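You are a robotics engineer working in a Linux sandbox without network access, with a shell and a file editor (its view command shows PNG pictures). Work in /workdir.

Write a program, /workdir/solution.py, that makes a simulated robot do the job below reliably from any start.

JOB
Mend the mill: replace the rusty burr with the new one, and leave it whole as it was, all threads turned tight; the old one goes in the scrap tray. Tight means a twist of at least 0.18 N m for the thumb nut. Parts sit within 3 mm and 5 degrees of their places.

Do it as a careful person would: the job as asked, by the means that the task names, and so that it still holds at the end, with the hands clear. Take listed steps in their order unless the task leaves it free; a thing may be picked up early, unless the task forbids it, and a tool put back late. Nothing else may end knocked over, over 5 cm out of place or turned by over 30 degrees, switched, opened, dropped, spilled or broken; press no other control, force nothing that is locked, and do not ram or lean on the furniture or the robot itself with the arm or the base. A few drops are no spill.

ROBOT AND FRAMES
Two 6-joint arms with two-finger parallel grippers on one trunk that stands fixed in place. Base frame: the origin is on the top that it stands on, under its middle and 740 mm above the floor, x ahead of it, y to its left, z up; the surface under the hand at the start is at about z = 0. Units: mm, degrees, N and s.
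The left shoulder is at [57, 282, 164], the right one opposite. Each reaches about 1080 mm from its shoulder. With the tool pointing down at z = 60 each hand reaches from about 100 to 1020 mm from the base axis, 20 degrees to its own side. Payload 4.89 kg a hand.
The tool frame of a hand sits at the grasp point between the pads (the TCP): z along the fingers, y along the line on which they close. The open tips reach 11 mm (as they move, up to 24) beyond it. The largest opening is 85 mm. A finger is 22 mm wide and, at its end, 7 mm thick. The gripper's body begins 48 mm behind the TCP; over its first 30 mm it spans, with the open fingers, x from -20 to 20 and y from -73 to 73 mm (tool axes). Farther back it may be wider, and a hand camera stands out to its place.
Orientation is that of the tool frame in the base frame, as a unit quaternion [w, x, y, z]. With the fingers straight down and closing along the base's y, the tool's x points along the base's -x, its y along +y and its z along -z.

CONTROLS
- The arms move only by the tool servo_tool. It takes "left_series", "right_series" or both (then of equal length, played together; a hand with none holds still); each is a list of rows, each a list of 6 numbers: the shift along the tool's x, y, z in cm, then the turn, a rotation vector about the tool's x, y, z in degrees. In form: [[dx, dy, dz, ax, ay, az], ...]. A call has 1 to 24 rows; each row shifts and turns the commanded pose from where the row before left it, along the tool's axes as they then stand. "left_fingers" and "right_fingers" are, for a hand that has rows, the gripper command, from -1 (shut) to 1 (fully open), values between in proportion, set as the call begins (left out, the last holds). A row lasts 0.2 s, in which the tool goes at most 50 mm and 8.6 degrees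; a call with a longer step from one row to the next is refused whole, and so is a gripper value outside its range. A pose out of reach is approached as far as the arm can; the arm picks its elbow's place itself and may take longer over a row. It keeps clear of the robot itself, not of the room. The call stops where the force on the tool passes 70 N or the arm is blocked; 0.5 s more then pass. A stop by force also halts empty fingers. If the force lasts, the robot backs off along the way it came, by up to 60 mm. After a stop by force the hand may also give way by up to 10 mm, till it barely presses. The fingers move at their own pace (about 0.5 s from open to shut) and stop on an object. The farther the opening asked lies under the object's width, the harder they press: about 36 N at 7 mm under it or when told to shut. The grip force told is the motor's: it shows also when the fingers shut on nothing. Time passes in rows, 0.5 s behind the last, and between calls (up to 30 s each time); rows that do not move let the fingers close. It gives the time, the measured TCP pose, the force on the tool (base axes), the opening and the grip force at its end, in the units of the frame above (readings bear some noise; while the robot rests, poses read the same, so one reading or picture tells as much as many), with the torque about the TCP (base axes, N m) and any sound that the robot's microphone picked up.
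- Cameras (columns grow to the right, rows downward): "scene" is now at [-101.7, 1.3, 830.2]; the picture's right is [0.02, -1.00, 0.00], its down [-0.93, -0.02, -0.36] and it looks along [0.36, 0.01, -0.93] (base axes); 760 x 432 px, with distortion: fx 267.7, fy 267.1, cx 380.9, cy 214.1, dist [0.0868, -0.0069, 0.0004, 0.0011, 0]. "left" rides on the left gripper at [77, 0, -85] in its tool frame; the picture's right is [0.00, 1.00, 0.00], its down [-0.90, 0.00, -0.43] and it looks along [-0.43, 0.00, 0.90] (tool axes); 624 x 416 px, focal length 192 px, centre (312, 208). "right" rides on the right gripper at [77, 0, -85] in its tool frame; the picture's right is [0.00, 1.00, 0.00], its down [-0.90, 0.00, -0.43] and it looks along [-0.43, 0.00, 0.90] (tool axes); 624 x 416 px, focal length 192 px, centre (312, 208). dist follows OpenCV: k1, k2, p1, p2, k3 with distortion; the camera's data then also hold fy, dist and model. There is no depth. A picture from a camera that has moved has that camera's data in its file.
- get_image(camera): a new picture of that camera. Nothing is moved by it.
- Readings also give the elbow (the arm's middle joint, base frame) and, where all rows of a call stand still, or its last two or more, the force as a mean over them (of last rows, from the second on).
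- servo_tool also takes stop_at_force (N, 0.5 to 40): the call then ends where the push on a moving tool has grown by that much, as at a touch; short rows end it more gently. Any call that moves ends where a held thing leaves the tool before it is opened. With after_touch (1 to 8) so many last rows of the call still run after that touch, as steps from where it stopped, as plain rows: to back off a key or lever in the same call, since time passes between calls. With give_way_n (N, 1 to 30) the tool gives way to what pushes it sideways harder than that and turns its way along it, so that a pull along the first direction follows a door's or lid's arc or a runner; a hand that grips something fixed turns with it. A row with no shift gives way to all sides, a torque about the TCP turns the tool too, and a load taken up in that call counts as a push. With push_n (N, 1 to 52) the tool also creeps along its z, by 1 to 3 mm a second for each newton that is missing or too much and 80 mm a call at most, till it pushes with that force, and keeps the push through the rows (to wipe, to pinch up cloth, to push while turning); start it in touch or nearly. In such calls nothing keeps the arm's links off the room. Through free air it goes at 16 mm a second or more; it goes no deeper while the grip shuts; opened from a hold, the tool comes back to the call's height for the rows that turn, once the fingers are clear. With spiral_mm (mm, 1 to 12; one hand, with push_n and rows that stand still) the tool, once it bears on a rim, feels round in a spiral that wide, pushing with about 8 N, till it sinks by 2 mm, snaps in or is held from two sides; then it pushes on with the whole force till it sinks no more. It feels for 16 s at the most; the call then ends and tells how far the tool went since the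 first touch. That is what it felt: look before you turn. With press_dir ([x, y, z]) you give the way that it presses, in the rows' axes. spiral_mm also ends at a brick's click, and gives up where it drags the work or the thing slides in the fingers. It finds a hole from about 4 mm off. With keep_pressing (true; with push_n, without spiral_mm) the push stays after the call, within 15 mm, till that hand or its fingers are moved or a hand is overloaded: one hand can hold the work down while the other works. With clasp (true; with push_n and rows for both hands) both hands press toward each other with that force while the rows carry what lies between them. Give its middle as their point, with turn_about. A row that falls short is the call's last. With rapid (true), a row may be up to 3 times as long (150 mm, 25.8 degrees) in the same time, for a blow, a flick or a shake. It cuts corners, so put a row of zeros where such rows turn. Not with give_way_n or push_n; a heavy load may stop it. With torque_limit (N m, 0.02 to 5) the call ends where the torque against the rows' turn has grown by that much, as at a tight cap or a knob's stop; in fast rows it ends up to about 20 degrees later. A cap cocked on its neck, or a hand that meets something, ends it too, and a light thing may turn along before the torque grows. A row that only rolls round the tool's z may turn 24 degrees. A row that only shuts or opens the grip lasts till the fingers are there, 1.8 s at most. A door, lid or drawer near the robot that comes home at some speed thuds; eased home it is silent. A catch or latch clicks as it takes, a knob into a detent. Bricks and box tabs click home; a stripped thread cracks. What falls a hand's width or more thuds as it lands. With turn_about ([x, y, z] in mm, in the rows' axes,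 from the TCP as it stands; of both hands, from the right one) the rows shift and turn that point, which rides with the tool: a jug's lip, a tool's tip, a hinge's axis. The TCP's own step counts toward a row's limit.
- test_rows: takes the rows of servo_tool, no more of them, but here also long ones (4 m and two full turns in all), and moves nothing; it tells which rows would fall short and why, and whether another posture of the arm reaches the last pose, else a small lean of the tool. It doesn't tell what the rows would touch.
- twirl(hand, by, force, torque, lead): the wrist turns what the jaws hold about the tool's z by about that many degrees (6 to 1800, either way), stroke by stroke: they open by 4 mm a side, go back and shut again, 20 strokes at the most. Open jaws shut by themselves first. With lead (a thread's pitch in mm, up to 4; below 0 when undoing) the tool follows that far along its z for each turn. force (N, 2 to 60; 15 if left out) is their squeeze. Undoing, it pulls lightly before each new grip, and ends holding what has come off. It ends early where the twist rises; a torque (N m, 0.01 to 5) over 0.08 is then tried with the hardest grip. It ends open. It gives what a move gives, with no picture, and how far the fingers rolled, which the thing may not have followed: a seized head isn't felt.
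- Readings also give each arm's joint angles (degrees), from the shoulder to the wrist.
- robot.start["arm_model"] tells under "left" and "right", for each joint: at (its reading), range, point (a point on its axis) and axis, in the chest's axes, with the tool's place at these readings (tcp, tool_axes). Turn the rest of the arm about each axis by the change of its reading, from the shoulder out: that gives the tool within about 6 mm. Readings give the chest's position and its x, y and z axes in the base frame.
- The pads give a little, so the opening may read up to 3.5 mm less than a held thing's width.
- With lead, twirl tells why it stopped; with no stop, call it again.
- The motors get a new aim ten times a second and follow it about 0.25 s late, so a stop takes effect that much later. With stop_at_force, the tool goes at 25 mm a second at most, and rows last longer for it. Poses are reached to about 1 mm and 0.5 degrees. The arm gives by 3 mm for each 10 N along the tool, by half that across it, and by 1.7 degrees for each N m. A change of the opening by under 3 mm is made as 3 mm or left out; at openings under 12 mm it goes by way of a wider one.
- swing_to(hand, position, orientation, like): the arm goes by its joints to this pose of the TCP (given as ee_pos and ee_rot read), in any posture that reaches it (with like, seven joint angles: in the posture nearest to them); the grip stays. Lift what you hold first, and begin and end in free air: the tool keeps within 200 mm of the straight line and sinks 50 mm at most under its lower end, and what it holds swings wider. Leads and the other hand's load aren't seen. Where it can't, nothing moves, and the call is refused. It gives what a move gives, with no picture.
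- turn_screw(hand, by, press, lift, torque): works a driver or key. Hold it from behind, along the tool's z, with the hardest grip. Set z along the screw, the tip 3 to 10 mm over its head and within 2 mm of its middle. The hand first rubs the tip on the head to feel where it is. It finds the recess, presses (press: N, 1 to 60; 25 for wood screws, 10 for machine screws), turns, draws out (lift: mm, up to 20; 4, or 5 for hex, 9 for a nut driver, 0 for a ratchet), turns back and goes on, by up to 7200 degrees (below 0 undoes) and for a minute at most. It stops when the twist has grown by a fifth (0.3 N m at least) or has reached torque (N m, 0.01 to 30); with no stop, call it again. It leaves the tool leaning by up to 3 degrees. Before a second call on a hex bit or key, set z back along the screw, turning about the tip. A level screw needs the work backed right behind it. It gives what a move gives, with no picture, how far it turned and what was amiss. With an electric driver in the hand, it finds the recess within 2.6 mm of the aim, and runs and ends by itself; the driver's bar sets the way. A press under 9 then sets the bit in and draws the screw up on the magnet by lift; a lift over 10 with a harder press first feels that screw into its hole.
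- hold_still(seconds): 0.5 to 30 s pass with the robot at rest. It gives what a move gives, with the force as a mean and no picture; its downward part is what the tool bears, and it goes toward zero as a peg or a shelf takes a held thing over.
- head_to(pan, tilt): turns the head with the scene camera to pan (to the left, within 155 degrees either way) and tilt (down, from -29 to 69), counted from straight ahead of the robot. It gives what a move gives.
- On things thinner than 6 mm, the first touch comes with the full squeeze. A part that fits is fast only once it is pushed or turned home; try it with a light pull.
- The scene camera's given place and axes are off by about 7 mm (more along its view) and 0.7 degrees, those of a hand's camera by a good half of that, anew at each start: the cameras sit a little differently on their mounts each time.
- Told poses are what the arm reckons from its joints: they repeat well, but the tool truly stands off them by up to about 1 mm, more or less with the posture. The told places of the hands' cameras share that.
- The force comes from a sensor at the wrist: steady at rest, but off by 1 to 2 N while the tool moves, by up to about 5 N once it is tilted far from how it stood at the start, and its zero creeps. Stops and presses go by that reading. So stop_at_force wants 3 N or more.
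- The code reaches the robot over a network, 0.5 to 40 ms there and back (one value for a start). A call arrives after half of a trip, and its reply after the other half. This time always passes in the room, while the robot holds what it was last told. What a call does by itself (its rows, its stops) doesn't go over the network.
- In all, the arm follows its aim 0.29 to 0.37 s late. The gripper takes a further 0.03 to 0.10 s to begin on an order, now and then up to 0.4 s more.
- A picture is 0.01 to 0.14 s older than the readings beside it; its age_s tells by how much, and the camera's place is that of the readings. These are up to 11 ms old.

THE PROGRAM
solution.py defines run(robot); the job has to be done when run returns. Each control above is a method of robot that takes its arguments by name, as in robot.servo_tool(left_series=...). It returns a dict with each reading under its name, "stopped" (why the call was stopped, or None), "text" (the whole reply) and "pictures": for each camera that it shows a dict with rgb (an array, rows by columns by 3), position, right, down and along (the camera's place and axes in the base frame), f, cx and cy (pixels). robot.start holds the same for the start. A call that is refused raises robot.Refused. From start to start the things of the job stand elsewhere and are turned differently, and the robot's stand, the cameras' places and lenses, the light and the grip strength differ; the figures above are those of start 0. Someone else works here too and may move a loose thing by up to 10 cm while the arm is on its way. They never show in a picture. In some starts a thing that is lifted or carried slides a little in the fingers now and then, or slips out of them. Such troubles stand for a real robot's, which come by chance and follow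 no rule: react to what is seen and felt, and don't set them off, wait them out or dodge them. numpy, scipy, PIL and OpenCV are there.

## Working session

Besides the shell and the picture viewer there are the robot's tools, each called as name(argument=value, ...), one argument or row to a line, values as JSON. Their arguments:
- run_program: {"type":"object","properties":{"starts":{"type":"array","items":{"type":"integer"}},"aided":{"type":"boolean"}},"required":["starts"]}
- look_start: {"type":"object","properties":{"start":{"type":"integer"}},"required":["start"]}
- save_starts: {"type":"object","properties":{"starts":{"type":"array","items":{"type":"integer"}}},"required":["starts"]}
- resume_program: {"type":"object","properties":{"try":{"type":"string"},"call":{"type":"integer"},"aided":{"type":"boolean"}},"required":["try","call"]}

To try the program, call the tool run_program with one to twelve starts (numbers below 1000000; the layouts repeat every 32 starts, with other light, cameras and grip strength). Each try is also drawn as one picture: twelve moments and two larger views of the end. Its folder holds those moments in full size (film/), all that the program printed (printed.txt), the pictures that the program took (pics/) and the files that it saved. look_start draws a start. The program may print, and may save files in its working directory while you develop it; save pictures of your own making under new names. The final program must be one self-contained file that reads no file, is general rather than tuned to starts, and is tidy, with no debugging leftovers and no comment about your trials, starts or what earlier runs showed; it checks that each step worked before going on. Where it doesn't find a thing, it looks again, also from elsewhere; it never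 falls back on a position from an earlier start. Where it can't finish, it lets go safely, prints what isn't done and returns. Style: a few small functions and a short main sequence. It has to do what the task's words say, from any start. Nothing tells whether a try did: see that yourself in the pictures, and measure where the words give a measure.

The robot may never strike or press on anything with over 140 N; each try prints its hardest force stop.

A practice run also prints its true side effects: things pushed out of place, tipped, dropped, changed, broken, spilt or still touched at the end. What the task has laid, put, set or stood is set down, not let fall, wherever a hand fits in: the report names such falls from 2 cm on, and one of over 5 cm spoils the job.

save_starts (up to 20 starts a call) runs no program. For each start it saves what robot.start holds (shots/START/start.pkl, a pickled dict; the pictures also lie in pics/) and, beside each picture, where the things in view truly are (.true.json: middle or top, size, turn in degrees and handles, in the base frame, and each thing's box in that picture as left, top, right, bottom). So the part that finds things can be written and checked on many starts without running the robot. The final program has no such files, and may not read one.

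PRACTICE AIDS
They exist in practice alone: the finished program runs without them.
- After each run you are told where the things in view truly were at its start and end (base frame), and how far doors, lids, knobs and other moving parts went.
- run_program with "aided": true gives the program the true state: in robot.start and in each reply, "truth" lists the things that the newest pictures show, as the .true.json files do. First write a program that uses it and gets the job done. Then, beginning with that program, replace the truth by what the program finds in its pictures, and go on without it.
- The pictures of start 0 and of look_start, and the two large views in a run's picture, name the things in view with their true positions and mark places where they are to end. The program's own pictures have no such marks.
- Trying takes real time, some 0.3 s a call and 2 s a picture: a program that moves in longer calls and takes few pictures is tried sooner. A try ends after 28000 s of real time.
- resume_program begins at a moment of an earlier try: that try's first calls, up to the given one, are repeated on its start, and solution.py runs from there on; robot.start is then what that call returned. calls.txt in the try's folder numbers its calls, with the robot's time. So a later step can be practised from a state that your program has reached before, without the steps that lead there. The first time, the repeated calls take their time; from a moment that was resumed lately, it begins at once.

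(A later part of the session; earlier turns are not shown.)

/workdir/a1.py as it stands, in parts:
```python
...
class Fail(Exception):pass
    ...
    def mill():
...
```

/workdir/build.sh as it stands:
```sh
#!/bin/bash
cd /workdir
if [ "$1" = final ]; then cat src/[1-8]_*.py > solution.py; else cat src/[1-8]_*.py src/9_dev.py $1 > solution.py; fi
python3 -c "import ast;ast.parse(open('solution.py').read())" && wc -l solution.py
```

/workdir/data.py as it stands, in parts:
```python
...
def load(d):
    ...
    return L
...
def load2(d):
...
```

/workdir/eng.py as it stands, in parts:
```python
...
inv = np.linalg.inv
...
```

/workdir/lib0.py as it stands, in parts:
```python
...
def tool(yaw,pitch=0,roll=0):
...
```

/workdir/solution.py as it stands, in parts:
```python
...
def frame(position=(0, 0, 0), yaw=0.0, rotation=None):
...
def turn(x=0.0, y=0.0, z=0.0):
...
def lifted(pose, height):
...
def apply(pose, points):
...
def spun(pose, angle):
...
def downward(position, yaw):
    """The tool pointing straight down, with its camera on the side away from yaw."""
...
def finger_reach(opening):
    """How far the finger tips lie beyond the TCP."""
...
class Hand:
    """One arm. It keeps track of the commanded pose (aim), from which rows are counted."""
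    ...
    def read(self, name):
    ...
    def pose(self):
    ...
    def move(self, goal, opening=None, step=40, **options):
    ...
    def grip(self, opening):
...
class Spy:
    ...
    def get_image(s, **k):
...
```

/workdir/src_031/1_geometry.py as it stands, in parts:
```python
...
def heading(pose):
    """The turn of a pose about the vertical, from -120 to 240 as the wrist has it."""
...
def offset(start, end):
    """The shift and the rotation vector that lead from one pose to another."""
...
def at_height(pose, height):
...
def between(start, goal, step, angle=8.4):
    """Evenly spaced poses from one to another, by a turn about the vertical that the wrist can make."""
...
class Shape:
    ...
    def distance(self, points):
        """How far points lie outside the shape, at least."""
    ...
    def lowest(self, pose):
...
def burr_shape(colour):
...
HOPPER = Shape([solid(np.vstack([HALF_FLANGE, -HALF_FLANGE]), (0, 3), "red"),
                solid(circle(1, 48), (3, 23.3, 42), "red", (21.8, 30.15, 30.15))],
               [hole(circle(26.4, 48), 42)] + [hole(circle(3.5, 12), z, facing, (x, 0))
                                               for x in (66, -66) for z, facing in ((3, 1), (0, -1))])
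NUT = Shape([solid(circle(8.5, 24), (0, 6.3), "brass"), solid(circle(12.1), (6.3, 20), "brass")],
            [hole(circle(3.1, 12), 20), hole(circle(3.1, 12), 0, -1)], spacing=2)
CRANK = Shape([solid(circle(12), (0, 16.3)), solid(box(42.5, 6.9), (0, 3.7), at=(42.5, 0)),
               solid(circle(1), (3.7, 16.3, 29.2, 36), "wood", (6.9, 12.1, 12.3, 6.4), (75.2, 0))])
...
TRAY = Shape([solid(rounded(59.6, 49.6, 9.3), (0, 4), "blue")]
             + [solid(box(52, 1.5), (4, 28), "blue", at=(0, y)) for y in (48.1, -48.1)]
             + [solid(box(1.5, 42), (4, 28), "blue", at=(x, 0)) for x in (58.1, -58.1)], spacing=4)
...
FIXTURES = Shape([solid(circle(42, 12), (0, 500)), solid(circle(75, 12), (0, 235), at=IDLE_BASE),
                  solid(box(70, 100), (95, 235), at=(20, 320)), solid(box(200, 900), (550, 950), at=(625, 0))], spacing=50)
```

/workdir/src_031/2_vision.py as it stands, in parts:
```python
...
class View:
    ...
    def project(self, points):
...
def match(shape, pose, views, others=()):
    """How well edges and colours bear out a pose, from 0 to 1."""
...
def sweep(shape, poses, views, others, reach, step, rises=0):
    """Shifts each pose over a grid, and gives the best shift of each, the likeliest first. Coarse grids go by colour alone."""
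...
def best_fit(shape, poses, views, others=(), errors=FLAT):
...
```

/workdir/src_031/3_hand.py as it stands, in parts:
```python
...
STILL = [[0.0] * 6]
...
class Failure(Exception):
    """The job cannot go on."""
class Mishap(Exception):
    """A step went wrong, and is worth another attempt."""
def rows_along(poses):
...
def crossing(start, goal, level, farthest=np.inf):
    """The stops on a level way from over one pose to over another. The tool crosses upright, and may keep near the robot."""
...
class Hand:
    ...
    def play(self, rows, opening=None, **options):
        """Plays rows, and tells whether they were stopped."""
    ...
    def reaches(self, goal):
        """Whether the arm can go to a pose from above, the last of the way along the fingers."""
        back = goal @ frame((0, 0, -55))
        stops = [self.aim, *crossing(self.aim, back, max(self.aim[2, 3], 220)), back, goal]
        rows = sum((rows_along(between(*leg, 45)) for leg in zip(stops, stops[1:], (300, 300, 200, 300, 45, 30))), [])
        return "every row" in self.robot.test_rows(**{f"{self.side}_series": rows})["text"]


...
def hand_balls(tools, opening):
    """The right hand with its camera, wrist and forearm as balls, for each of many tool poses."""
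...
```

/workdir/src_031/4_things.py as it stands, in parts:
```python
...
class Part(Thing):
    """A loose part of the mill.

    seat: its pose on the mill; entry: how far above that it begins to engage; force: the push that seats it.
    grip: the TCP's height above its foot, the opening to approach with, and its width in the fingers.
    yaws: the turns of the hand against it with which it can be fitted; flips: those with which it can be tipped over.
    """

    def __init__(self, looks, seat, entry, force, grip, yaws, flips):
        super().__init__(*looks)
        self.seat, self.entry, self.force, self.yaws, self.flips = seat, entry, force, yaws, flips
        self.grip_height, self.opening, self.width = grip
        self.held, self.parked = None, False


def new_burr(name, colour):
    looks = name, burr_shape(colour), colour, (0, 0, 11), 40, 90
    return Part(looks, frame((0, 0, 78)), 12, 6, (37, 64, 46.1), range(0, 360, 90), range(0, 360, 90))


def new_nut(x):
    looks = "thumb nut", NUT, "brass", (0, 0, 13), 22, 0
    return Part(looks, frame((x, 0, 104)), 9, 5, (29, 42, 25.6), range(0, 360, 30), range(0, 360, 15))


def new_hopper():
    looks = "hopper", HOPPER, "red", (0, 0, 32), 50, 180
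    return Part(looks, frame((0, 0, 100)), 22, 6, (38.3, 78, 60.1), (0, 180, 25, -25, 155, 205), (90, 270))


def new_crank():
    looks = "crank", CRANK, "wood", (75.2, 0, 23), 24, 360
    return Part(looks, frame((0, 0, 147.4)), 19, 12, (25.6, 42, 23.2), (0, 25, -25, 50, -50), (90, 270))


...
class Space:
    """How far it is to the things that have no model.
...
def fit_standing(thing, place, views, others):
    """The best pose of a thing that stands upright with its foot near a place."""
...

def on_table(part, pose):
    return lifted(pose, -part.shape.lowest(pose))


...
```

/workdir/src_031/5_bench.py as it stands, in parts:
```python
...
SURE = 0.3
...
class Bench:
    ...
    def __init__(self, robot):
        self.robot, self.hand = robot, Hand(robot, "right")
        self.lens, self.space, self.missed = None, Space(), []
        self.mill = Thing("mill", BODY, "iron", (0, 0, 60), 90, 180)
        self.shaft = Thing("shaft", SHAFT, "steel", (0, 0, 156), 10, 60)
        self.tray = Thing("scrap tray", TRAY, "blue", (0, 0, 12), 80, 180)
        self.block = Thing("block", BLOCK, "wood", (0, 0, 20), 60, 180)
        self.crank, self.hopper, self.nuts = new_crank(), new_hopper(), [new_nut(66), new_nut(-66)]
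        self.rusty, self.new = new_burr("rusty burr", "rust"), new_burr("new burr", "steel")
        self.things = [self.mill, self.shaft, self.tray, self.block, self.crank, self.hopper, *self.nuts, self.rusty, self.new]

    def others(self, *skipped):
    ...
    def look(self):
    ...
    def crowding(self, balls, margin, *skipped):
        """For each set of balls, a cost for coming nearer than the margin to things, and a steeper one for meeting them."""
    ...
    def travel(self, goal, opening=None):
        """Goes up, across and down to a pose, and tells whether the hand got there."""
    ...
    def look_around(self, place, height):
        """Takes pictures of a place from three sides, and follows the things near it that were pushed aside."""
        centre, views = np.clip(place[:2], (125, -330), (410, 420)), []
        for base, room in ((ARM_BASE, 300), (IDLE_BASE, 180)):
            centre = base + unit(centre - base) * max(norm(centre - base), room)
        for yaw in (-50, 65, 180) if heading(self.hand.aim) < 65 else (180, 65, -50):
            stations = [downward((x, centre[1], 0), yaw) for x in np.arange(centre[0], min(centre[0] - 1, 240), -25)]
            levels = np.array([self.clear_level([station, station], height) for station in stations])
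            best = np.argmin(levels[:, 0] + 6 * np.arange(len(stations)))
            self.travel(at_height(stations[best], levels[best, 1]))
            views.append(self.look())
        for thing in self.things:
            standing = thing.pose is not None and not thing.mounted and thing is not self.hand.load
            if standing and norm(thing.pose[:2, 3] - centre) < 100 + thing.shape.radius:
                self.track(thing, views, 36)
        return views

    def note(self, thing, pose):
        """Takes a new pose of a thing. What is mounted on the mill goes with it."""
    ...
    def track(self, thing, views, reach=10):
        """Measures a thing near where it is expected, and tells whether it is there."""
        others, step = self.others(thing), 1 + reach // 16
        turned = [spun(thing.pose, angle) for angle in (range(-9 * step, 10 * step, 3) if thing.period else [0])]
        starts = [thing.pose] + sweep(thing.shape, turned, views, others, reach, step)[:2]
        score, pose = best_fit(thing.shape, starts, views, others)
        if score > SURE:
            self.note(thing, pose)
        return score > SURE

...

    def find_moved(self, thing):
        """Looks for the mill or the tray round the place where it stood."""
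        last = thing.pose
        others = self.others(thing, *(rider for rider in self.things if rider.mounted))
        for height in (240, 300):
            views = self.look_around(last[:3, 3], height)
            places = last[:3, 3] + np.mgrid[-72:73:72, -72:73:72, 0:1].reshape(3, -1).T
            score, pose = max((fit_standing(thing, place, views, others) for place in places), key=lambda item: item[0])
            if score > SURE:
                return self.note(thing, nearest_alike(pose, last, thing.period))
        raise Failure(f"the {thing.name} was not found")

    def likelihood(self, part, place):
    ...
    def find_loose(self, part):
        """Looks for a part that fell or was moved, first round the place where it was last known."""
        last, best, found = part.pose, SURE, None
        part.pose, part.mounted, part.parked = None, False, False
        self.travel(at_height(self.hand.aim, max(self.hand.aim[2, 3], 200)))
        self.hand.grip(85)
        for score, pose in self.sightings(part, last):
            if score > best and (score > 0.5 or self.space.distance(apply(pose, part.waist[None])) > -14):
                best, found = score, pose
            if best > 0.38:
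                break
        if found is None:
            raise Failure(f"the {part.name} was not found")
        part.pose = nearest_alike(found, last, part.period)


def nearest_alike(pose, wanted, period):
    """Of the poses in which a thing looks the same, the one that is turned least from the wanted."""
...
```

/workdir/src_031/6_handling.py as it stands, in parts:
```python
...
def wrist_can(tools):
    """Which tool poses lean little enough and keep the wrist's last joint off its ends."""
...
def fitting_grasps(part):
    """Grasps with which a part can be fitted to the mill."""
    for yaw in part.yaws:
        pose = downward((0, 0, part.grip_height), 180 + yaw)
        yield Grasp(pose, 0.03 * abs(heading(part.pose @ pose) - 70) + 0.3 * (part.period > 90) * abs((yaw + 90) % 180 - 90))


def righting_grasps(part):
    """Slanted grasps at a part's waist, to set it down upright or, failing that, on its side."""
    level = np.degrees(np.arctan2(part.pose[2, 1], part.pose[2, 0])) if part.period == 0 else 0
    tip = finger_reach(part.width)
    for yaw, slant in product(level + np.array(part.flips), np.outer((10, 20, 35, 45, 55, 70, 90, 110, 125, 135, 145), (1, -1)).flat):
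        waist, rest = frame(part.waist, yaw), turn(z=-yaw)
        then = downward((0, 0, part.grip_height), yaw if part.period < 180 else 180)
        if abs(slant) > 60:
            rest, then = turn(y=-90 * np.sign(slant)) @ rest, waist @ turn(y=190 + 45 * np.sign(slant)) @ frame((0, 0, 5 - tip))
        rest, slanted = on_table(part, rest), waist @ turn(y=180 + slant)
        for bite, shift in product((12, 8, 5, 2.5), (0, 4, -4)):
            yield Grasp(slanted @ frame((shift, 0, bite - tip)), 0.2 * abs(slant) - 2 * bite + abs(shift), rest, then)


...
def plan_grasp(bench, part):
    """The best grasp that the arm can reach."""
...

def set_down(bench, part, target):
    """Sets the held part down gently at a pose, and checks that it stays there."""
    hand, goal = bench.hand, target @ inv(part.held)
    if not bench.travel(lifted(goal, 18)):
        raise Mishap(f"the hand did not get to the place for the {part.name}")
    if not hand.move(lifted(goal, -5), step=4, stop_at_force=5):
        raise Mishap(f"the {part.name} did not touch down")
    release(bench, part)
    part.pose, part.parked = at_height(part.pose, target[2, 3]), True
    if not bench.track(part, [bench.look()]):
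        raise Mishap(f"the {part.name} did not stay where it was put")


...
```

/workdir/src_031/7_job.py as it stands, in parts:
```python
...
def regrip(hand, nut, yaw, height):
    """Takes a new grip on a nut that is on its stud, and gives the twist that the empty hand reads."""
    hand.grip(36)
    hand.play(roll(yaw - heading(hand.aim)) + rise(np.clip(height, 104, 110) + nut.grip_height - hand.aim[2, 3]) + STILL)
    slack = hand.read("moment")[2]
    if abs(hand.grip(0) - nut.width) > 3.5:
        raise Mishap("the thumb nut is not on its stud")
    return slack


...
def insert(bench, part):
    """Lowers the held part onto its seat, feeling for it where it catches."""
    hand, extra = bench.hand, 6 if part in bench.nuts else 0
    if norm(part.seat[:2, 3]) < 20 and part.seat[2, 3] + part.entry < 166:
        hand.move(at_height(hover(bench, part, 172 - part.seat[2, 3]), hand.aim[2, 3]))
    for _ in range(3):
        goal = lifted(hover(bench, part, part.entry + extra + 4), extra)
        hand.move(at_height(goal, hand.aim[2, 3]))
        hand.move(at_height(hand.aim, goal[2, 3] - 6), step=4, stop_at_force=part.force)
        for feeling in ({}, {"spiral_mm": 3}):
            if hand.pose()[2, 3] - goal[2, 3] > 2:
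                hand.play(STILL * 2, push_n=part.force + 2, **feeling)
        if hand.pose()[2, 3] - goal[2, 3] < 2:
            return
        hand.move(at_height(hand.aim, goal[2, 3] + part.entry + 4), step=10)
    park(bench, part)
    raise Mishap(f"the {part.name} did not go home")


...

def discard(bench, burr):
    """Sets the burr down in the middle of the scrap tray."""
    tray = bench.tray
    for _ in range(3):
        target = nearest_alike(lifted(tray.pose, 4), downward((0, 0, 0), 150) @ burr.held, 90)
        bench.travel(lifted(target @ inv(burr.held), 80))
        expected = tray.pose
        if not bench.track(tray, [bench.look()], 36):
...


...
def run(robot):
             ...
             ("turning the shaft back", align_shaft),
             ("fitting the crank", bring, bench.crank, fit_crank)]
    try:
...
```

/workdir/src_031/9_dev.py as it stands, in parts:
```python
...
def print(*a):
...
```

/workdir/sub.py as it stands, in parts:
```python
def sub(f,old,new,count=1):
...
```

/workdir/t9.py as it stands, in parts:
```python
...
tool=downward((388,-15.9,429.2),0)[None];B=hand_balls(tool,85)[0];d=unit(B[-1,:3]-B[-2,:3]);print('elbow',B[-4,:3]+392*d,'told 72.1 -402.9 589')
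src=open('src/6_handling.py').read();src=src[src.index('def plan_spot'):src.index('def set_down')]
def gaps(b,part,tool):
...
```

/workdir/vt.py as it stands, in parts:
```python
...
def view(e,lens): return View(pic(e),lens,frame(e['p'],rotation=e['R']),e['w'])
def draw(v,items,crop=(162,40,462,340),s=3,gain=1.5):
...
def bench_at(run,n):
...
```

```bash
cd /workdir; ./build.sh; python3 show.py runs/031_start32 480 510 "move say test" | cut -c1-260 | awk '!/ test /||c++<8'; cat > mv.py <<'E'
# moves of things that the program does not handle, with the last fall before them
import pickle,sys,numpy as np
for r in sys.argv[1:]:
    try:L=pickle.load(open(r+'/log.pkl','rb'))
    except Exception:continue
    last={};falls=[];out=[]
    for e in L:
        if e['tag']=='say' and ('slipped' in e['text'] or 'DROP' in e['text']):falls.append((e['n'],e['text'].replace('Trying again: the ','')[:10]))
        if e['tag']=='pic':
            for t in e['truth'] or []:
                if t['name'] in('scrap tray','maple block','leaflet','mill body') and 'centre' in t:
                    c=np.array(t['centre'][:2],float)
                    if t['name'] in last and np.linalg.norm(c-last[t['name']][0])>8:
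                        f=[x for x in falls if last[t['name']][1]-12<=x[0]<=e['n']]
                        out.append('%s %.0f@%d %s'%(t['name'][-5:],np.linalg.norm(c-last[t['name']][0]),e['n'],f[-1][1] if f else 'NOFALL'))
                    last[t['name']]=c,e['n']
    if out:print(r[5:],' | '.join(out))
E
python3 mv.py runs/02[3-9]_start* runs/031_start*
```

```text
1445 solution.py
239 488.3 arrive [149.8 263.6 230.8] y180 l0 F [-0.7 -0.1 -0.6] M-0.02 w85.1
240 490.0 arrive [144.6 294.6 230.3] y150 l0 F [-0.1 -0.4 -0.3] M-0.02 w64.4
241 491.4 arrive [144.2 294.4 230.6] y150 l20 F [0.4 1.5 0.5] M0.05 w64.4
242 493.7 arrive [144.4 294.8  65.9] y150 l20 F [0.6 1.4 1.4] M0.09 w64.4
244 495.3 take [142.  295.3  59.6] y150 l20 F [0.5 1.8 0.9] M0.09 w64.4
245 497.8 take [131.6 301.7  23.9] y150 l20 F [0.7 1.1 0.9] M0.06 w64.4
246 499.0 grip<take [131.6 301.8  24. ] y150 l20 F [0.7 1.6 1.4] M0.07 w54.1
248 500.9 lift_off [131.3 301.7  28.8] y150 l20 F [ 0.7  1.3 -2. ] M0.06 w54.1 right hand out of reach, approached as far as the arm can: row 3 (row 3: the arm would meet the other arm; sho
249 test right hand would fall short: row 1, 2, 3, 4, 5 (row 1: the arm would meet the other arm; short by 191.0 mm and 0.0 degrees; another posture of the arm reaches the last po
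250 test right hand would fall short: row 1, 2, 3, 4 (row 1: the arm would meet the other arm; short by 191.0 mm and 0.0 degrees; another posture of the arm reaches the last pose)
251 test right hand would fall short: row 1, 2, 3, 4, 5, 6, 7, 8 (row 1: the arm would meet the other arm; short by 191.0 mm and 0.0 degrees; another posture of the arm reaches th
252 test right hand would fall short: row 1, 2, 3, 4, 5 (row 1: the arm would meet the other arm; short by 191.0 mm and 0.0 degrees; another posture of the arm reaches the last po
253 test right hand would fall short: row 1, 2, 3, 4 (row 1: the arm would meet the other arm; short by 191.0 mm and 0.0 degrees; another posture of the arm reaches the last pose)
254 test right hand would fall short: row 1, 2, 3 (row 1: the arm would meet the other arm; short by 191.0 mm and 0.0 degrees; another posture of the arm reaches the last pose)
255 test right hand would fall short: row 1, 2, 3, 4, 5, 6, 7, 8, 9 (row 1: the arm would meet the other arm; short by 191.0 mm and 0.0 degrees; another posture of the arm reaches
256 test right hand would fall short: row 1, 2, 3, 4 (row 1: the arm would meet the other arm; short by 191.0 mm and 0.0 degrees; another posture of the arm reaches the last pose)
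288 say Stopped: there is no room for the rusty burr. Not done: putting the rusty burr in the scrap tray, fitting the new burr, fitting the hopper, tightening a thumb nut, tighte
289 504.0 back_off [131.2 301.9  23.9] y150 l20 F [ 0.8  1.5 -0.2] M0.07 w54.1
290 505.2 grip<release [131.1 301.6  24.9] y150 l20 F [0.5 1.5 0.9] M0.07 w64.7
291 506.7 release [144.3 293.4  67.3] y150 l20 F [0.1 1.4 0.5] M0.03 w64.7
292 508.7 run [144.4 294.7 300.5] y150 l20 F [0.6 1.4 0.5] M0.06 w64.7
023_start7  body 10@271 NOFALL
027_start21 aflet 15@154 NOFALL
028_start0  tray 24@228 rusty burr
028_start10 aflet 27@396 NOFALL
028_start19 aflet 11@280 hopper sli | aflet 10@343 NOFALL
028_start23  tray 22@149 hopper sli |  tray 8@224 rusty burr |  tray 10@264 NOFALL |  tray 561@303 NOFALL |  tray 21@356 NOFALL |  tray 12@406 NOFALL |  tray 24@434 NOFALL
028_start28  tray 9@237 rusty burr
029_start6 aflet 52@759 NOFALL
031_start32  tray 25@167 rusty burr
031_start36  tray 50@164 rusty burr
031_start37  tray 44@162 thumb nut 
```

```bash
cd /workdir && cat > x3.py <<'E'

def run(robot):
    hand = Hand(robot, "right")
    def rel(tag):
        r = robot.get_image(camera="right")
        for t in r["truth"]:
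            if t["name"] == "rusty burr":
                c = np.array(t.get("centre", t.get("middle")), float)
                print(tag, "t", hand.reply["t"], "w", hand.read("width"), "tcp", hand.pose()[:3, 3].round(), "rel", apply(inv(hand.pose()), c).round(1), t.get("tilt"), hand.reply["stopped"])
    burr = frame((209.3, 41.4, 78), -76)
    goal = burr @ downward((0, 0, 11), 180) @ turn(y=-20) @ frame((-5, 0, -finger_reach(46) - 1.7))
    print(goal.round(2))
    hand.move(goal @ frame((0, 0, -55)))
    hand.move(goal @ frame((0, 0, -38)))
    hand.move(goal, step=5, stop_at_force=8)
    rel("down")
    hand.grip(0)
    rel("grip")
    hand.move(lifted(hand.aim, 92), step=5, stop_at_force=20)
    rel("lift")
    hand.move(lifted(hand.aim, 10))
    rel("up")
    hand.move(spun(frame((50, 200, 0)) @ hand.aim, 70))
    rel("over")
    hand.move(lifted(hand.aim, -90))
    rel("low")
    hand.move(lifted(hand.aim, 110))
    rel("high")
    for a in (-115, -115, 115, 115):
        hand.move(spun(hand.aim, a))
        rel("roll")
E
cat src/[1-3]_*.py x3.py > solution.py
```

```text
(no output)
```

resume_program(
  try="031_start36",
  call=153,
  aided=true,
)

```text
start 36: the program ran to its end; ended at 342 s after 24 calls; force stops 0; side effects: mill burr old is still touched; picture: runs/034_start36/film.png
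truly, at the start (base frame, mm): mill body middle [210.0, 41.0, 58.0], turned -76.0 degrees; new burr middle [232.0, -178.0, 31.0], turned -112.0 degrees; cone shaft middle [210.0, 41.0, 113.0], turned -76.0 degrees; red hopper middle [210.0, 41.0, 121.0], turned -76.0 degrees; mill crank middle [219.0, 3.0, 164.0], turned -76.0 degrees; thumb nut middle [194.0, 105.0, 114.0], turned -76.0 degrees; thumb nut middle [226.0, -23.0, 114.0], turned -76.0 degrees; rusty burr middle [210.0, 41.0, 89.0], turned -76.0 degrees; scrap tray top [259.0, 241.0, 4.0], turned 178.0 degrees; leaflet middle [468.0, 158.0, 133.0], turned -83.0 degrees; scrap tray middle [259.0, 241.0, 14.0], turned 178.0 degrees; maple block middle [232.0, -178.0, 10.0], turned -112.0 degrees
truly, at the end (base frame, mm): mill body middle [210.0, 41.0, 58.0], turned -76.0 degrees; new burr middle [232.0, -178.0, 31.0], turned -112.0 degrees; cone shaft middle [209.0, 41.0, 113.0], turned -76.0 degrees; red hopper middle [405.0, -210.0, 21.0], turned -89.0 degrees; mill crank middle [331.0, -120.0, 18.0], turned -90.0 degrees; thumb nut middle [209.0, 345.0, 10.0], turned -73.0 degrees; thumb nut middle [133.0, -106.0, 10.0], turned 16.0 degrees; rusty burr middle [259.0, 239.0, 204.0], turned -6.0 degrees; scrap tray top [259.0, 241.0, 4.0], turned 178.0 degrees; scrap tray middle [259.0, 241.0, 14.0], turned 178.0 degrees; leaflet middle [468.0, 158.0, 133.0], turned -83.0 degrees
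[[ 2.3000e-01 -9.7000e-01 -8.0000e-02  2.1010e+02]
 [-9.1000e-01 -2.4000e-01  3.3000e-01  3.8190e+01]
 [-3.4000e-01  0.0000e+00 -9.4000e-01  1.1272e+02]
 [ 0.0000e+00  0.0000e+00  0.0000e+00  1.0000e+00]]
down t 313.4 w 64.4 tcp [210.  38. 113.] rel [ 5.  -0.2 23.9] 0 None
grip t 315.4 w 46.0 tcp [210.  38. 113.] rel [ 5.  -0.3 24. ] 0 None
lift t 320.1 w 46.0 tcp [210.  38. 206.] rel [ 5.5  0.4 23.7] 0 None
up t 321.3 w 46.0 tcp [210.  38. 216.] rel [ 5.4  0.4 23.4] 0 None
over t 324.1 w 46.0 tcp [261. 238. 216.] rel [ 7.3 -0.4 30.9] 2 None
low t 325.6 w 46.0 tcp [260. 238. 126.] rel [ 7.6 -0.2 31.4] 2 None
high t 327.2 w 46.0 tcp [261. 238. 236.] rel [ 9.6  0.3 31.9] 5 None
roll t 330.9 w 46.0 tcp [261. 239. 236.] rel [ 9.   0.2 31.8] 5 None
roll t 334.7 w 46.0 tcp [261. 238. 236.] rel [ 9.2 -0.3 31.6] 5 None
roll t 338.5 w 46.0 tcp [261. 238. 236.] rel [ 8.9 -0.5 31.5] 5 None
roll t 342.2 w 46.0 tcp [261. 238. 236.] rel [ 9.3 -0.5 31. ] 5 None
```

```bash
cd /workdir && cat > sl2.py <<'E'
import pickle,sys,glob,numpy as np,collections
cnt=collections.Counter()
for r in sorted(glob.glob('runs/0[23]*_start*')):
    try:L=pickle.load(open(r+'/log.pkl','rb'))
    except Exception:continue
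    out=[];M=[e for e in L if e['tag']=='move']
    for a,b in zip(M,M[1:]):
        if 'set_down' in a['who'] and 'release' in b['who'] and a['lean']<3 and a['w']>14:
            k={26:('nut',29),25:('nut',29),23:('crank',25.6),60:('hopper',38.3),46:('burr',41)}.get(round(a['w']))
            if k:
                cnt[k[0]]+=1;d=a['p'][2]-k[1]
                if d>3:out.append('%s %.1f@%d'%(k[0],d,a['n']))
    if out:print(r[5:],*out)
print(cnt)
E
python3 sl2.py; python3 sl.py runs/02[0-2]_start* runs/02[4689]_start* 2>/dev/null | tr '|' '\n' | grep -v '!' | head -40
```

```text
027_start21 burr 3.6@200
027_start31 nut 5.2@129 burr 3.2@165
031_start32 burr 6.2@193
031_start36 burr 10.7@271
Counter({'nut': 94, 'burr': 48, 'crank': 46, 'hopper': 46})
```

```bash
cd /workdir && python3 - <<'E'
import pickle,glob
for r in sorted(glob.glob('runs/031_start*'))+sorted(glob.glob('runs/027_start*')):
    L=pickle.load(open(r+'/log.pkl','rb'))
    print(r[5:],*['%s%.2f'%(e['who'][6:7],e['score']) for e in L if e['tag']=='fit' and e['name']=='scrap tray' and e['who'].startswith(('track','find_stack'))][:14],end=' | ')
E
cat > tv.py <<'E'
from vt import *
from PIL import Image
r='runs/031_start36';n=228
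b,L,P=bench_at(r,n);ps=[p for p in P if p['n']<=n][-3:]
V=[view(p,b.lens) for p in ps]
s,p=best_fit(TRAY,[frame((276,288,0),164)],V,b.others(b.tray));print(s,p[:3,3],[match(TRAY,p,[v],b.others(b.tray)) for v in V])
row=[]
for v in V:
    c=v.project(np.array([[276,288,10.]]))[0].astype(int)
    cr=(c[0]-60,c[1]-60,c[0]+60,c[1]+60)
    row.append(np.vstack([draw(v,[],cr,4),draw(v,[(TRAY,p)],cr,4)]))
Image.fromarray(np.hstack(row)).save('pics/n1.png')
E
python3 tv.py
```

```text
031_start32 t0.45 l0.39 l0.30 l0.37 l0.34 | 031_start33 t0.50 d0.51 | 031_start34 t0.55 d0.48 | 031_start35 t0.43 d0.42 | 031_start36 t0.41 l0.18 l0.17 d0.19 l0.21 l0.22 l0.17 d0.22 l0.25 d0.47 l0.35 l0.32 | 031_start37 t0.43 l0.45 l0.39 d0.50 l0.50 | 031_start38 t0.39 d0.40 | 031_start39 t0.38 d0.47 | 031_start40 t0.48 d0.49 | 031_start41 t0.48 d0.47 | 031_start43 t0.55 d0.49 | 031_start44 t0.53 d0.53 | 027_start10 t0.51 d0.46 | 027_start12 t0.41 d0.43 | 027_start16 t0.50 d0.49 | 027_start21 t0.40 d0.36 | 027_start22 t0.49 d0.50 | 027_start24 t0.52 d0.45 | 027_start25 t0.41 d0.46 | 027_start26 t0.41 d0.37 | 027_start27 t0.50 d0.45 | 027_start29 t0.41 d0.42 | 027_start30 t0.47 d0.49 d0.48 | 027_start31 t0.46 d0.41 | 0.3618703936903456 [276.14653359 289.39065895  -0.00024224] [np.float64(0.30819205605887634), np.float64(0.37651072570396105), np.float64(0.39549565817178406)]
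```

View /workdir/pics/n1.png

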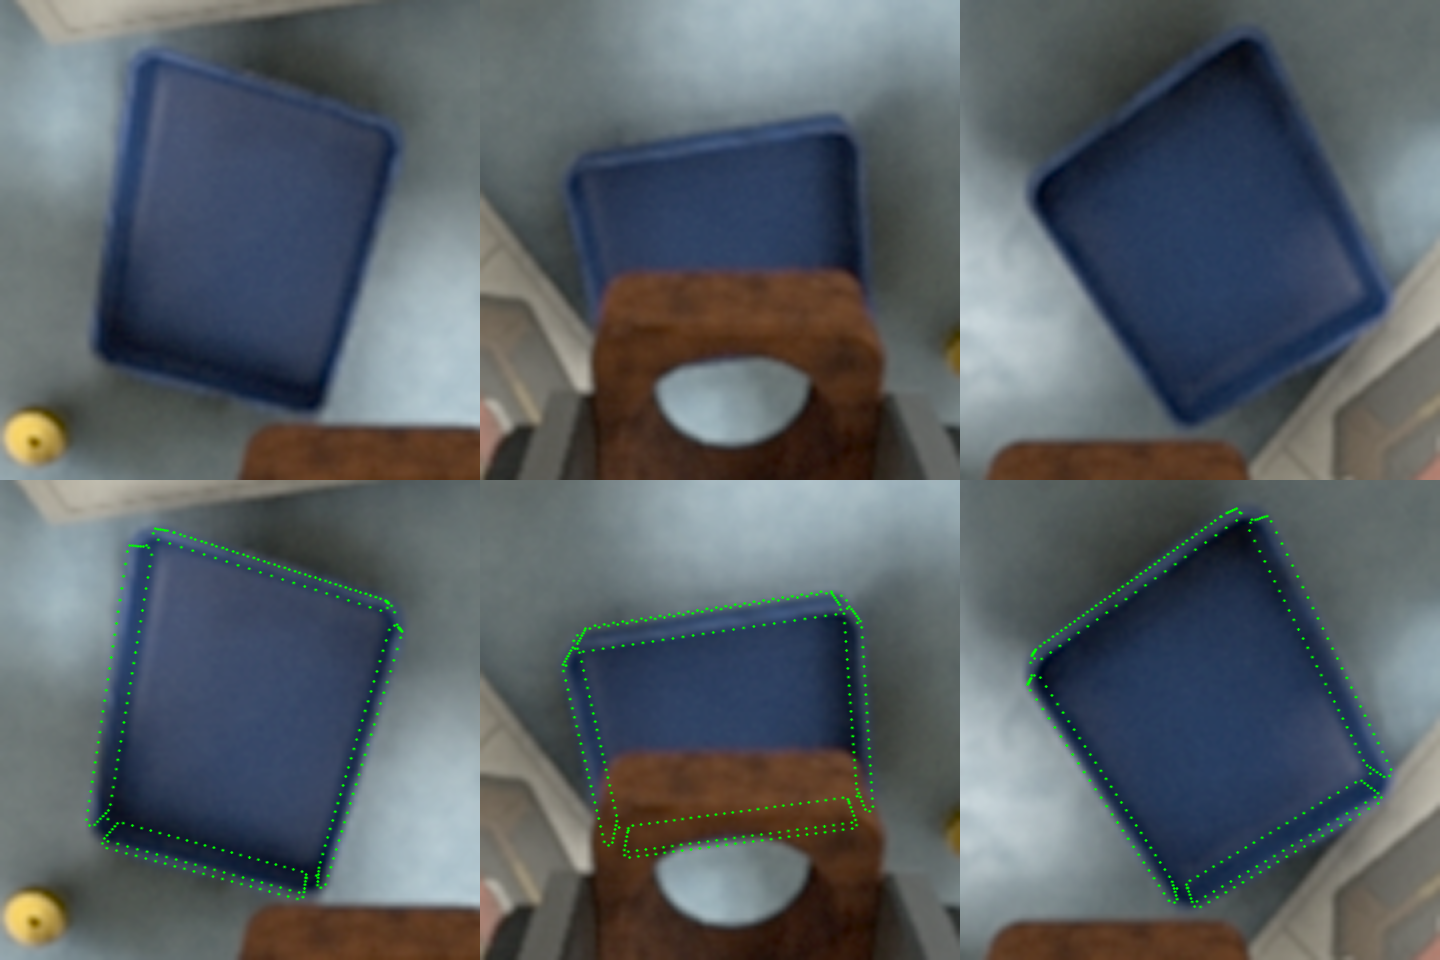

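```bash
cd /workdir && python3 - <<'E'
from sub import sub
# --- grips
sub('4_things.py','''    grip: the TCP's height above its foot, the opening to approach with, and its width in the fingers.''',
'''    grip: the tool's pose in its frame, the opening to approach with, and its width in the fingers.''')
sub('4_things.py','''        self.grip_height, self.opening, self.width = grip''','''        self.grip, self.opening, self.width = grip''')
sub('4_things.py','''    looks = name, burr_shape(colour), colour, (0, 0, 11), 40, 90
    return Part(looks, frame((0, 0, 78)), 12, 6, (37, 64, 46.1), range(0, 360, 90), range(0, 360, 90))''',
'''    """A burr is gripped at a slant, so that the gripper's body passes the shaft and the fingers reach deep."""
    looks, grip = (name, burr_shape(colour), colour, (0, 0, 11), 40, 90), downward((10.9, 0, 32.4), 180) @ turn(y=-20)
    return Part(looks, frame((0, 0, 78)), 12, 6, (grip, 64, 46.1), range(0, 360, 90), range(0, 360, 90))''')
sub('4_things.py','''    looks = "thumb nut", NUT, "brass", (0, 0, 13), 22, 0
    return Part(looks, frame((x, 0, 104)), 9, 5, (29, 42, 25.6),''','''    looks, grip = ("thumb nut", NUT, "brass", (0, 0, 13), 22, 0), downward((0, 0, 29), 180)
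    return Part(looks, frame((x, 0, 104)), 9, 5, (grip, 42, 25.6),''')
sub('4_things.py','''    looks = "hopper", HOPPER, "red", (0, 0, 32), 50, 180
    return Part(looks, frame((0, 0, 100)), 22, 6, (38.3, 78, 60.1),''','''    looks, grip = ("hopper", HOPPER, "red", (0, 0, 32), 50, 180), downward((0, 0, 38.3), 180)
    return Part(looks, frame((0, 0, 100)), 22, 6, (grip, 78, 60.1),''')
sub('4_things.py','''    looks = "crank", CRANK, "wood", (75.2, 0, 23), 24, 360
    return Part(looks, frame((0, 0, 147.4)), 19, 12, (25.6, 42, 23.2),''','''    looks, grip = ("crank", CRANK, "wood", (75.2, 0, 23), 24, 360), downward((0, 0, 25.6), 180)
    return Part(looks, frame((0, 0, 147.4)), 19, 12, (grip, 42, 23.2),''')
sub('6_handling.py','''        pose = downward((0, 0, part.grip_height), 180 + yaw)''','''        pose = turn(z=yaw) @ part.grip''')
sub('6_handling.py','''        then = downward((0, 0, part.grip_height), yaw if part.period < 180 else 180)''','''        then = turn(z=yaw - 180 if part.period < 180 else 0) @ part.grip''')
sub('7_job.py','''nut.grip_height - hand.aim[2, 3])''','''nut.grip[2, 3] - hand.aim[2, 3])''')
sub('7_job.py','''hand.play(STILL * 2, push_n=part.force + 2, **feeling)''','''hand.play(STILL * 2, push_n=part.force + 2, press_dir=(-hand.aim[2, :3]).tolist(), **feeling)''')
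# --- reach test includes the way straight up
sub('3_hand.py','''        """Whether the arm can go to a pose from above, the last of the way along the fingers."""
        back = goal @ frame((0, 0, -55))
        stops = [self.aim, *crossing(self.aim, back, max(self.aim[2, 3], 220)), back, goal]
        rows = sum((rows_along(between(*leg, 45)) for leg in zip(stops, stops[1:], (300, 300, 200, 300, 45, 30))), [])''',
'''        """Whether the arm can go to a pose from above, the last of the way along the fingers, and leave it straight up."""
        back, level = goal @ frame((0, 0, -55)), max(self.aim[2, 3], 220)
        stops = [self.aim, *crossing(self.aim, back, level), back, goal, lifted(goal, 20), at_height(goal, level)]
        rows = sum((rows_along(between(*leg, 45)) for leg in zip(stops, stops[1:], (300, 300, 200, 300, 70, 30, 30, 100))), [])''')
# --- wide search
sub('5_bench.py','''            if standing and norm(thing.pose[:2, 3] - centre) < 100 + thing.shape.radius:
                self.track(thing, views, 36)
''','''            near = standing and norm(thing.pose[:2, 3] - centre) < 100 + thing.shape.radius
            if near and not self.track(thing, views, 36) and thing is self.tray:
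                self.search(thing, views)
''')
sub('5_bench.py','''    def find_moved(self, thing):
        """Looks for the mill or the tray round the place where it stood."""
        last = thing.pose
        others = self.others(thing, *(rider for rider in self.things if rider.mounted))
        for height in (240, 300):
            views = self.look_around(last[:3, 3], height)
            places = last[:3, 3] + np.mgrid[-72:73:72, -72:73:72, 0:1].reshape(3, -1).T
            score, pose = max((fit_standing(thing, place, views, others) for place in places), key=lambda item: item[0])
            if score > SURE:
                return self.note(thing, nearest_alike(pose, last, thing.period))
        raise Failure(f"the {thing.name} was not found")
''','''    def search(self, thing, views):
        """Searches pictures for the mill or the tray, all round the place where it stood, and tells whether it was found."""
        others = self.others(thing, *(rider for rider in self.things if rider.mounted))
        places = thing.pose[:3, 3] + np.mgrid[-72:73:72, -72:73:72, 0:1].reshape(3, -1).T
        rough = max((fit_standing(thing, place, views, others) for place in places), key=lambda item: item[0])[1]
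        score, pose = fit_standing(thing, rough[:3, 3], views, others)
        if score > 0.26:
            self.note(thing, nearest_alike(pose, thing.pose, thing.period))
        return score > 0.26

    def find_moved(self, thing):
        if not any(self.search(thing, self.look_around(thing.pose[:3, 3], height)) for height in (220, 300)):
            raise Failure(f"the {thing.name} was not found")
''')
E
grep -n "grip_height" src/*.py; cat > tv2.py <<'E'
from vt import *
r='runs/031_start36'
for n in (169,179,228,247):
    b,L,P=bench_at(r,n);ps=[p for p in P if p['n']<=n][-3:]
    V=[view(p,b.lens) for p in ps];t0=time.time();p0=b.tray.pose
    print(n,b.search(b.tray,V),p0[:3,3].round(),b.tray.pose[:3,3].round(),heading(b.tray.pose).round(),match(TRAY,b.tray.pose,V,b.others(b.tray)),time.time()-t0)
E
python3 tv2.py
```

```text
169 True [259. 242.  -0.] [277. 290.  -0.] -18.0 0.3095151479743614 16.072595596313477
179 True [259. 242.  -0.] [276. 290.  -0.] -18.0 0.2769229138553366 11.38872742652893
228 True [259. 242.  -0.] [277. 289.  -0.] -18.0 0.31691392350829234 15.06815791130066
247 False [259. 242.  -0.] [259. 242.  -0.] -2.0 0.025664183065769633 15.992833375930786
```

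```bash
cd /workdir && python3 - <<'E'
from sub import sub
sub('5_bench.py','''        others, step = self.others(thing), 1 + reach // 16
        turned = [spun(thing.pose, angle) for angle in (range(-9 * step, 10 * step, 3) if thing.period else [0])]
        starts = [thing.pose] + sweep(thing.shape, turned, views, others, reach, step)[:2]
        score, pose = best_fit(thing.shape, starts, views, others)
''','''        score, pose = fit_near(thing, thing.pose, views, self.others(thing), reach)
''')
sub('4_things.py','''def on_table(part, pose):''','''def fit_near(thing, expected, views, others, reach):
    """The best pose of a thing that may have been shifted and turned a little on its support."""
    step = 1 + reach // 16
    turned = [spun(expected, angle) for angle in (range(-9 * step, 10 * step, 3) if thing.period else [0])]
    return best_fit(thing.shape, [expected] + sweep(thing.shape, turned, views, others, reach, step)[:2], views, others)


def on_table(part, pose):''')
sub('5_bench.py','''        score, pose = fit_standing(thing, rough[:3, 3], views, others)
''','''        score, pose = fit_near(thing, rough, views, others, 15)
''')
E
python3 tv2.py; python3 v1.py 031_start36:242,244,247
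```

```text
169 True [259. 242.  -0.] [277. 289.   0.] -15.0 0.32156648529216497 15.594340801239014
179 True [259. 242.  -0.] [277. 289.  -0.] -16.0 0.31589735917837114 11.591558694839478
228 True [259. 242.  -0.] [277. 290.  -0.] -16.0 0.36471441674378097 15.154033422470093
247 True [259. 242.  -0.] [279. 288.   0.] -17.0 0.28391956017456615 16.616295099258423
```

```bash
cd /workdir && python3 - <<'E'
from sub import sub
sub('5_bench.py','''        self.lens, self.space, self.missed = None, Space(), []
''','''        self.lens, self.space, self.missed = None, Space(), []
        self.tray_place = None  # where the tray stood before any part fell
''')
sub('5_bench.py','''        part.pose, part.mounted, part.parked = None, False, False
''','''        part.pose, part.mounted, part.parked = None, False, False
        self.tray_place = self.tray.pose if self.tray_place is None else self.tray_place
''')
sub('7_job.py','''def discard(bench, burr):
    """Sets the burr down in the middle of the scrap tray."""
    tray = bench.tray
    for _ in range(3):
        target = nearest_alike(lifted(tray.pose, 4), downward((0, 0, 0), 150) @ burr.held, 90)
        bench.travel(lifted(target @ inv(burr.held), 80))
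''','''def roomiest(bench, choices, opening, thing):
    """Of several series of tool poses for handling a thing, the one that leaves most room and that the arm can reach."""
    def cost(tools):
        return bench.crowding(hand_balls(tools, opening), 15, thing).sum() + 0.1 * abs(heading(tools[0]) - 120)

    for tools in sorted(np.array(choices), key=cost):
        if wrist_can(tools).all() and all(bench.hand.reaches(tool) for tool in tools):
            return tools
    raise Failure("the scrap tray is out of reach")


def discard(bench, burr):
    """Sets the burr down in the middle of the scrap tray."""
    tray = bench.tray
    for _ in range(3):
        choices = [[lifted(tray.pose, 4) @ turn(z=yaw) @ inv(burr.held)] for yaw in range(0, 360, 90)]
        target = roomiest(bench, choices, burr.opening, burr)[0] @ burr.held
        bench.travel(lifted(target @ inv(burr.held), 80))
''')
sub('7_job.py','''def run(robot):''','''def restore_tray(bench):
    """Draws the tray back by one of its walls, if a falling part has knocked it far aside."""
    hand, tray, place = bench.hand, bench.tray, bench.tray_place
    walls = [turn(z=90 * side) @ downward((0, 48.1 + 10 * (side % 2), 36), yaw) for side in range(4) for yaw in (0, 180)]
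    for _ in range(4):
        if place is None or norm(offset(tray.pose, place)[:2]) < 35 and abs(offset(tray.pose, place)[5]) < 20:
            return
        start, goal = roomiest(bench, [[tray.pose @ wall, place @ wall] for wall in walls], 24, tray)
        if bench.travel(lifted(start, 45), 24) and not hand.move(start, step=5, stop_at_force=8):
            hand.grip(0)
            hand.move(goal, step=5, stop_at_force=12)
            hand.grip(24)
        hand.move(lifted(hand.aim, 45))
        bench.find_moved(tray)
    raise Mishap("the scrap tray is out of place")


def run(robot):''')
sub('7_job.py','''             ("fitting the crank", bring, bench.crank, fit_crank)]''','''             ("fitting the crank", bring, bench.crank, fit_crank),
             ("leaving the tray in its place", restore_tray)]''')
E
cat > x4.py <<'E'

_restore = restore_tray
def restore_tray(bench):
    home = bench.tray.pose
    bench.tray_place = spun(frame((-20, -45 if home[1, 3] - bench.mill.pose[1, 3] > 235 else 45, 0)) @ home, 15)
    _restore(bench)
    print("moved", offset(bench.tray.pose, bench.tray_place).round())
    bench.tray_place = home
    _restore(bench)
    print("back", offset(bench.tray.pose, home).round())
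E
./build.sh x4.py; cat > u5.py <<'E'
from vt import *
runs={}
for r in sorted(glob.glob('runs/02[357]_start*')+glob.glob('runs/031_start*')):runs[int(r.split('start')[1])%32]=r
def gaps(b,part,tool):
    B=hand_balls(tool[None],part.opening)[0]
    k=np.min([sh.distance(apply(inv(p),B[:,:3])) for sh,p in b.others(part)],0)-B[:,3];s=b.space.distance(B[:,:3])-B[:,3]
    f=FIXTURES.distance(B[:,:3])-B[:,3]
    return 'y%d k%d(%d) s%d(%d) f%d'%(heading(tool),k.min(),k.argmin(),s.min(),s.argmin(),f.min())
for n in sorted(runs)[int(sys.argv[1])::2]:
    L,P=load2(runs[n]);S=[p for p in P if 'survey' in p['who']]
    b,_,_=bench_at(runs[n],P[len(S)]['n']);out=[]
    for t in (b.crank,*b.nuts,b.hopper):t.pose=None
    p=b.rusty;p.mounted=True;g=plan_grasp(b,p).pose;out.append(gaps(b,p,p.pose@g));p.held=inv(g)
    T=roomiest(b,[[lifted(b.tray.pose,4)@turn(z=y)@g] for y in range(0,360,90)],64,p)[0];out.append(gaps(b,p,T))
    g=plan_grasp(b,b.new);out.append(gaps(b,b.new,b.new.pose@g.pose)+' c%d%s'%(g.cost,'' if g.rest is None else ' REST'))
    print(n,' | '.join(out),flush=True)
E
python3 u5.py 0 > u5a.txt & python3 u5.py 1; wait; cat u5a.txt
```

```text
1495 solution.py
1 y89 k3(15) s155(45) f3 | y165 k12(6) s27(38) f102 | y87 k12(22) s53(38) f214 c0
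3 y220 k4(32) s137(38) f88 | y17 k1(40) s112(16) f1 | y111 k12(22) s27(43) f208 c1
5 y66 k4(32) s105(44) f58 | y205 k12(22) s57(42) f80 | y91 k12(22) s42(44) f171 c0
7 y76 k4(32) s109(44) f28 | y212 k12(6) s31(42) f77 | y94 k12(22) s48(44) f218 c0
9 y64 k4(32) s133(28) f32 | y158 k12(6) s18(42) f96 | y81 k12(6) s68(16) f178 c0
11 y71 k4(32) s70(44) f43 | y181 k12(6) s17(38) f71 | y157 k12(6) s22(43) f159 c2
13 y107 k4(32) s79(44) f65 | y198 k12(6) s-6(38) f83 | y-75 k9(38) s58(43) f111 c4
15 y85 k4(32) s116(45) f123 | y25 k12(22) s85(16) f26 | y108 k12(22) s25(43) f208 c1
17 y101 k4(32) s120(45) f109 | y194 k12(6) s70(42) f103 | y68 k12(6) s39(44) f211 c0
19 y75 k4(32) s110(28) f14 | y-77 k6(40) s28(42) f6 | y96 k12(22) s40(44) f94 c0
21 y102 k4(32) s91(42) f38 | y89 k7(4) s13(42) f37 | y72 k12(6) s38(42) f133 c0
24 y86 k4(32) s72(44) f45 | y-2 k12(6) s109(0) f29 | y124 k12(6) s56(43) f184 c1
26 y91 k4(32) s94(44) f91 | y193 k12(22) s5(42) f93 | y158 k12(6) s53(43) f170 c2
29 y80 k4(32) s112(45) f86 | y188 k12(6) s11(42) f113 | y0 k12(22) s17(43) f62 c2
31 y98 k4(32) s116(45) f64 | y6 k12(6) s30(0) f25 | y82 k12(22) s2(43) f150 c0
0 y93 k4(32) s76(44) f73 | y187 k12(6) s-6(38) f87 | y109 k12(22) s20(43) f209 c1
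2 y99 k4(32) s68(29) f109 | y182 k12(6) s21(42) f92 | y74 k12(6) s7(43) f180 c0
4 y104 k4(32) s83(44) f100 | y-92 k12(6) s26(15) f81 | y158 k12(6) s70(44) f162 c2
6 y90 k4(32) s106(28) f63 | y-5 k-8(40) s26(6) f-8 | y0 k12(22) s41(44) f31 c2
8 y88 k4(32) s82(28) f103 | y200 k12(6) s6(42) f121 | y-13 k12(22) s34(43) f61 c2
10 y102 k4(32) s96(42) f72 | y187 k12(6) s3(42) f110 | y65 k12(6) s7(41) f150 c0
12 y98 k4(32) s59(28) f138 | y161 k12(6) s15(42) f110 | y85 k12(22) s17(43) f218 c0
14 y96 k4(32) s85(28) f123 | y192 k12(22) s31(42) f106 | y152 k12(6) s62(38) f156 c2
16 y71 k4(32) s122(45) f10 | y193 k12(6) s-2(42) f83 | y104 k12(22) s12(43) f182 c1
18 y115 k4(32) s86(44) f118 | y160 k12(6) s-7(38) f93 | y107 k12(6) s31(43) f205 c1
20 y98 k4(32) s113(44) f34 | y162 k12(6) s-8(42) f97 | y-19 k12(22) s44(43) f73 c2
22 y103 k4(32) s78(44) f63 | y168 k12(6) s0(42) f103 | y154 k12(22) s61(43) f180 c2
25 y73 k4(32) s112(45) f54 | y217 k12(6) s32(42) f61 | y73 k12(6) s36(44) f178 c0
27 y86 k4(32) s135(45) f29 | y88 k12(6) s47(42) f79 | y103 k12(6) s58(38) f209 c0
30 y73 k4(32) s71(44) f58 | y194 k12(6) s-36(42) f105 | y108 k12(22) s8(43) f210 c1
```

```bash
cd /workdir && python3 - <<'E'
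from sub import sub
sub('6_handling.py','''def set_down(bench, part, target):
    """Sets the held part down gently at a pose, and checks that it stays there."""
    hand, goal = bench.hand, target @ inv(part.held)
''','''def set_down(bench, part, target, goal=None):
    """Sets the held part down gently, and checks that it rests at the target. A tool pose to do it with may be given."""
    hand, goal = bench.hand, target @ inv(part.held) if goal is None else goal
''')
sub('6_handling.py','''    part.pose, part.parked = at_height(part.pose, target[2, 3]), True
    if not bench.track(part, [bench.look()]):''','''    part.pose, part.parked = target, True
    if not bench.track(part, [bench.look()], 15):''')
sub('7_job.py','''    """Sets the burr down in the middle of the scrap tray."""
    tray = bench.tray
    for _ in range(3):
        choices = [[lifted(tray.pose, 4) @ turn(z=yaw) @ inv(burr.held)] for yaw in range(0, 360, 90)]
        target = roomiest(bench, choices, burr.opening, burr)[0] @ burr.held
        bench.travel(lifted(target @ inv(burr.held), 80))
        expected = tray.pose
        if not bench.track(tray, [bench.look()], 36):
            bench.find_moved(tray)
        elif norm(offset(expected, tray.pose)[:2]) < 6:
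            return set_down(bench, burr, target)
''','''    """Sets the burr down in the middle of the scrap tray, with the tool upright, as there is little room there."""
    tray, height = bench.tray, -burr.shape.lowest(downward((0, 0, 0), 0) @ burr.held)
    for _ in range(3):
        target = lifted(tray.pose, 4)
        choices = [[target @ downward((0, 0, height), yaw)] for yaw in range(0, 360, 90)]
        goal, = roomiest(bench, choices, burr.opening, burr)
        bench.travel(lifted(goal, 80))
        if not bench.track(tray, [bench.look()], 36):
            bench.find_moved(tray)
        elif norm(offset(target, tray.pose)[:2]) < 6:
            return set_down(bench, burr, target, goal)
''')
E
sed -i 's/T=roomiest(b,\[\[lifted(b.tray.pose,4)@turn(z=y)@g\]/T=roomiest(b,[[lifted(b.tray.pose,4)@downward((0,0,-p.shape.lowest(downward((0,0,0),0)@p.held)),y)]/; s/^    g=plan_grasp(b,b.new).*$//; s/out.append(gaps(b,p,p.pose@g));//' u5.py; python3 u5.py 0 > u5a.txt & python3 u5.py 1 | paste - - ; wait; cat u5a.txt | paste - -
```

```text
1 y165 k17(16) s39(16) f60	3 y197 k17(1) s30(38) f81
5 y205 k17(20) s113(42) f34	7 y32 k17(4) s47(0) f44
9 y158 k17(22) s30(16) f26	11 y181 k9(40) s30(22) f9
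13 y198 k13(40) s40(38) f13	15 y205 k17(16) s29(38) f97
17 y194 k17(22) s138(42) f26	19 y192 k17(17) s12(42) f48
21 y179 k17(17) s31(42) f38	24 y177 k17(20) s44(38) f74
26 y193 k17(20) s72(38) f42	29 y188 k17(16) s32(16) f86
31 y186 k17(16) s13(38) f107	
0 y187 k17(16) s30(38) f36	2 y182 k17(23) s30(16) f37
4 y87 k17(16) s40(28) f70	6 y174 k17(16) s0(38) f73
8 y200 k17(16) s30(22) f91	10 y187 k17(16) s30(19) f46
12 y161 k17(19) s31(16) f67	14 y192 k17(17) s105(42) f42
16 y193 k17(16) s31(16) f51	18 y160 k17(19) s36(38) f96
20 y162 k17(0) s31(19) f29	22 y168 k17(16) s31(19) f59
25 y37 k17(6) s96(42) f40	27 y88 k17(17) s75(42) f59
30 y194 k17(1) s38(42) f52	
```

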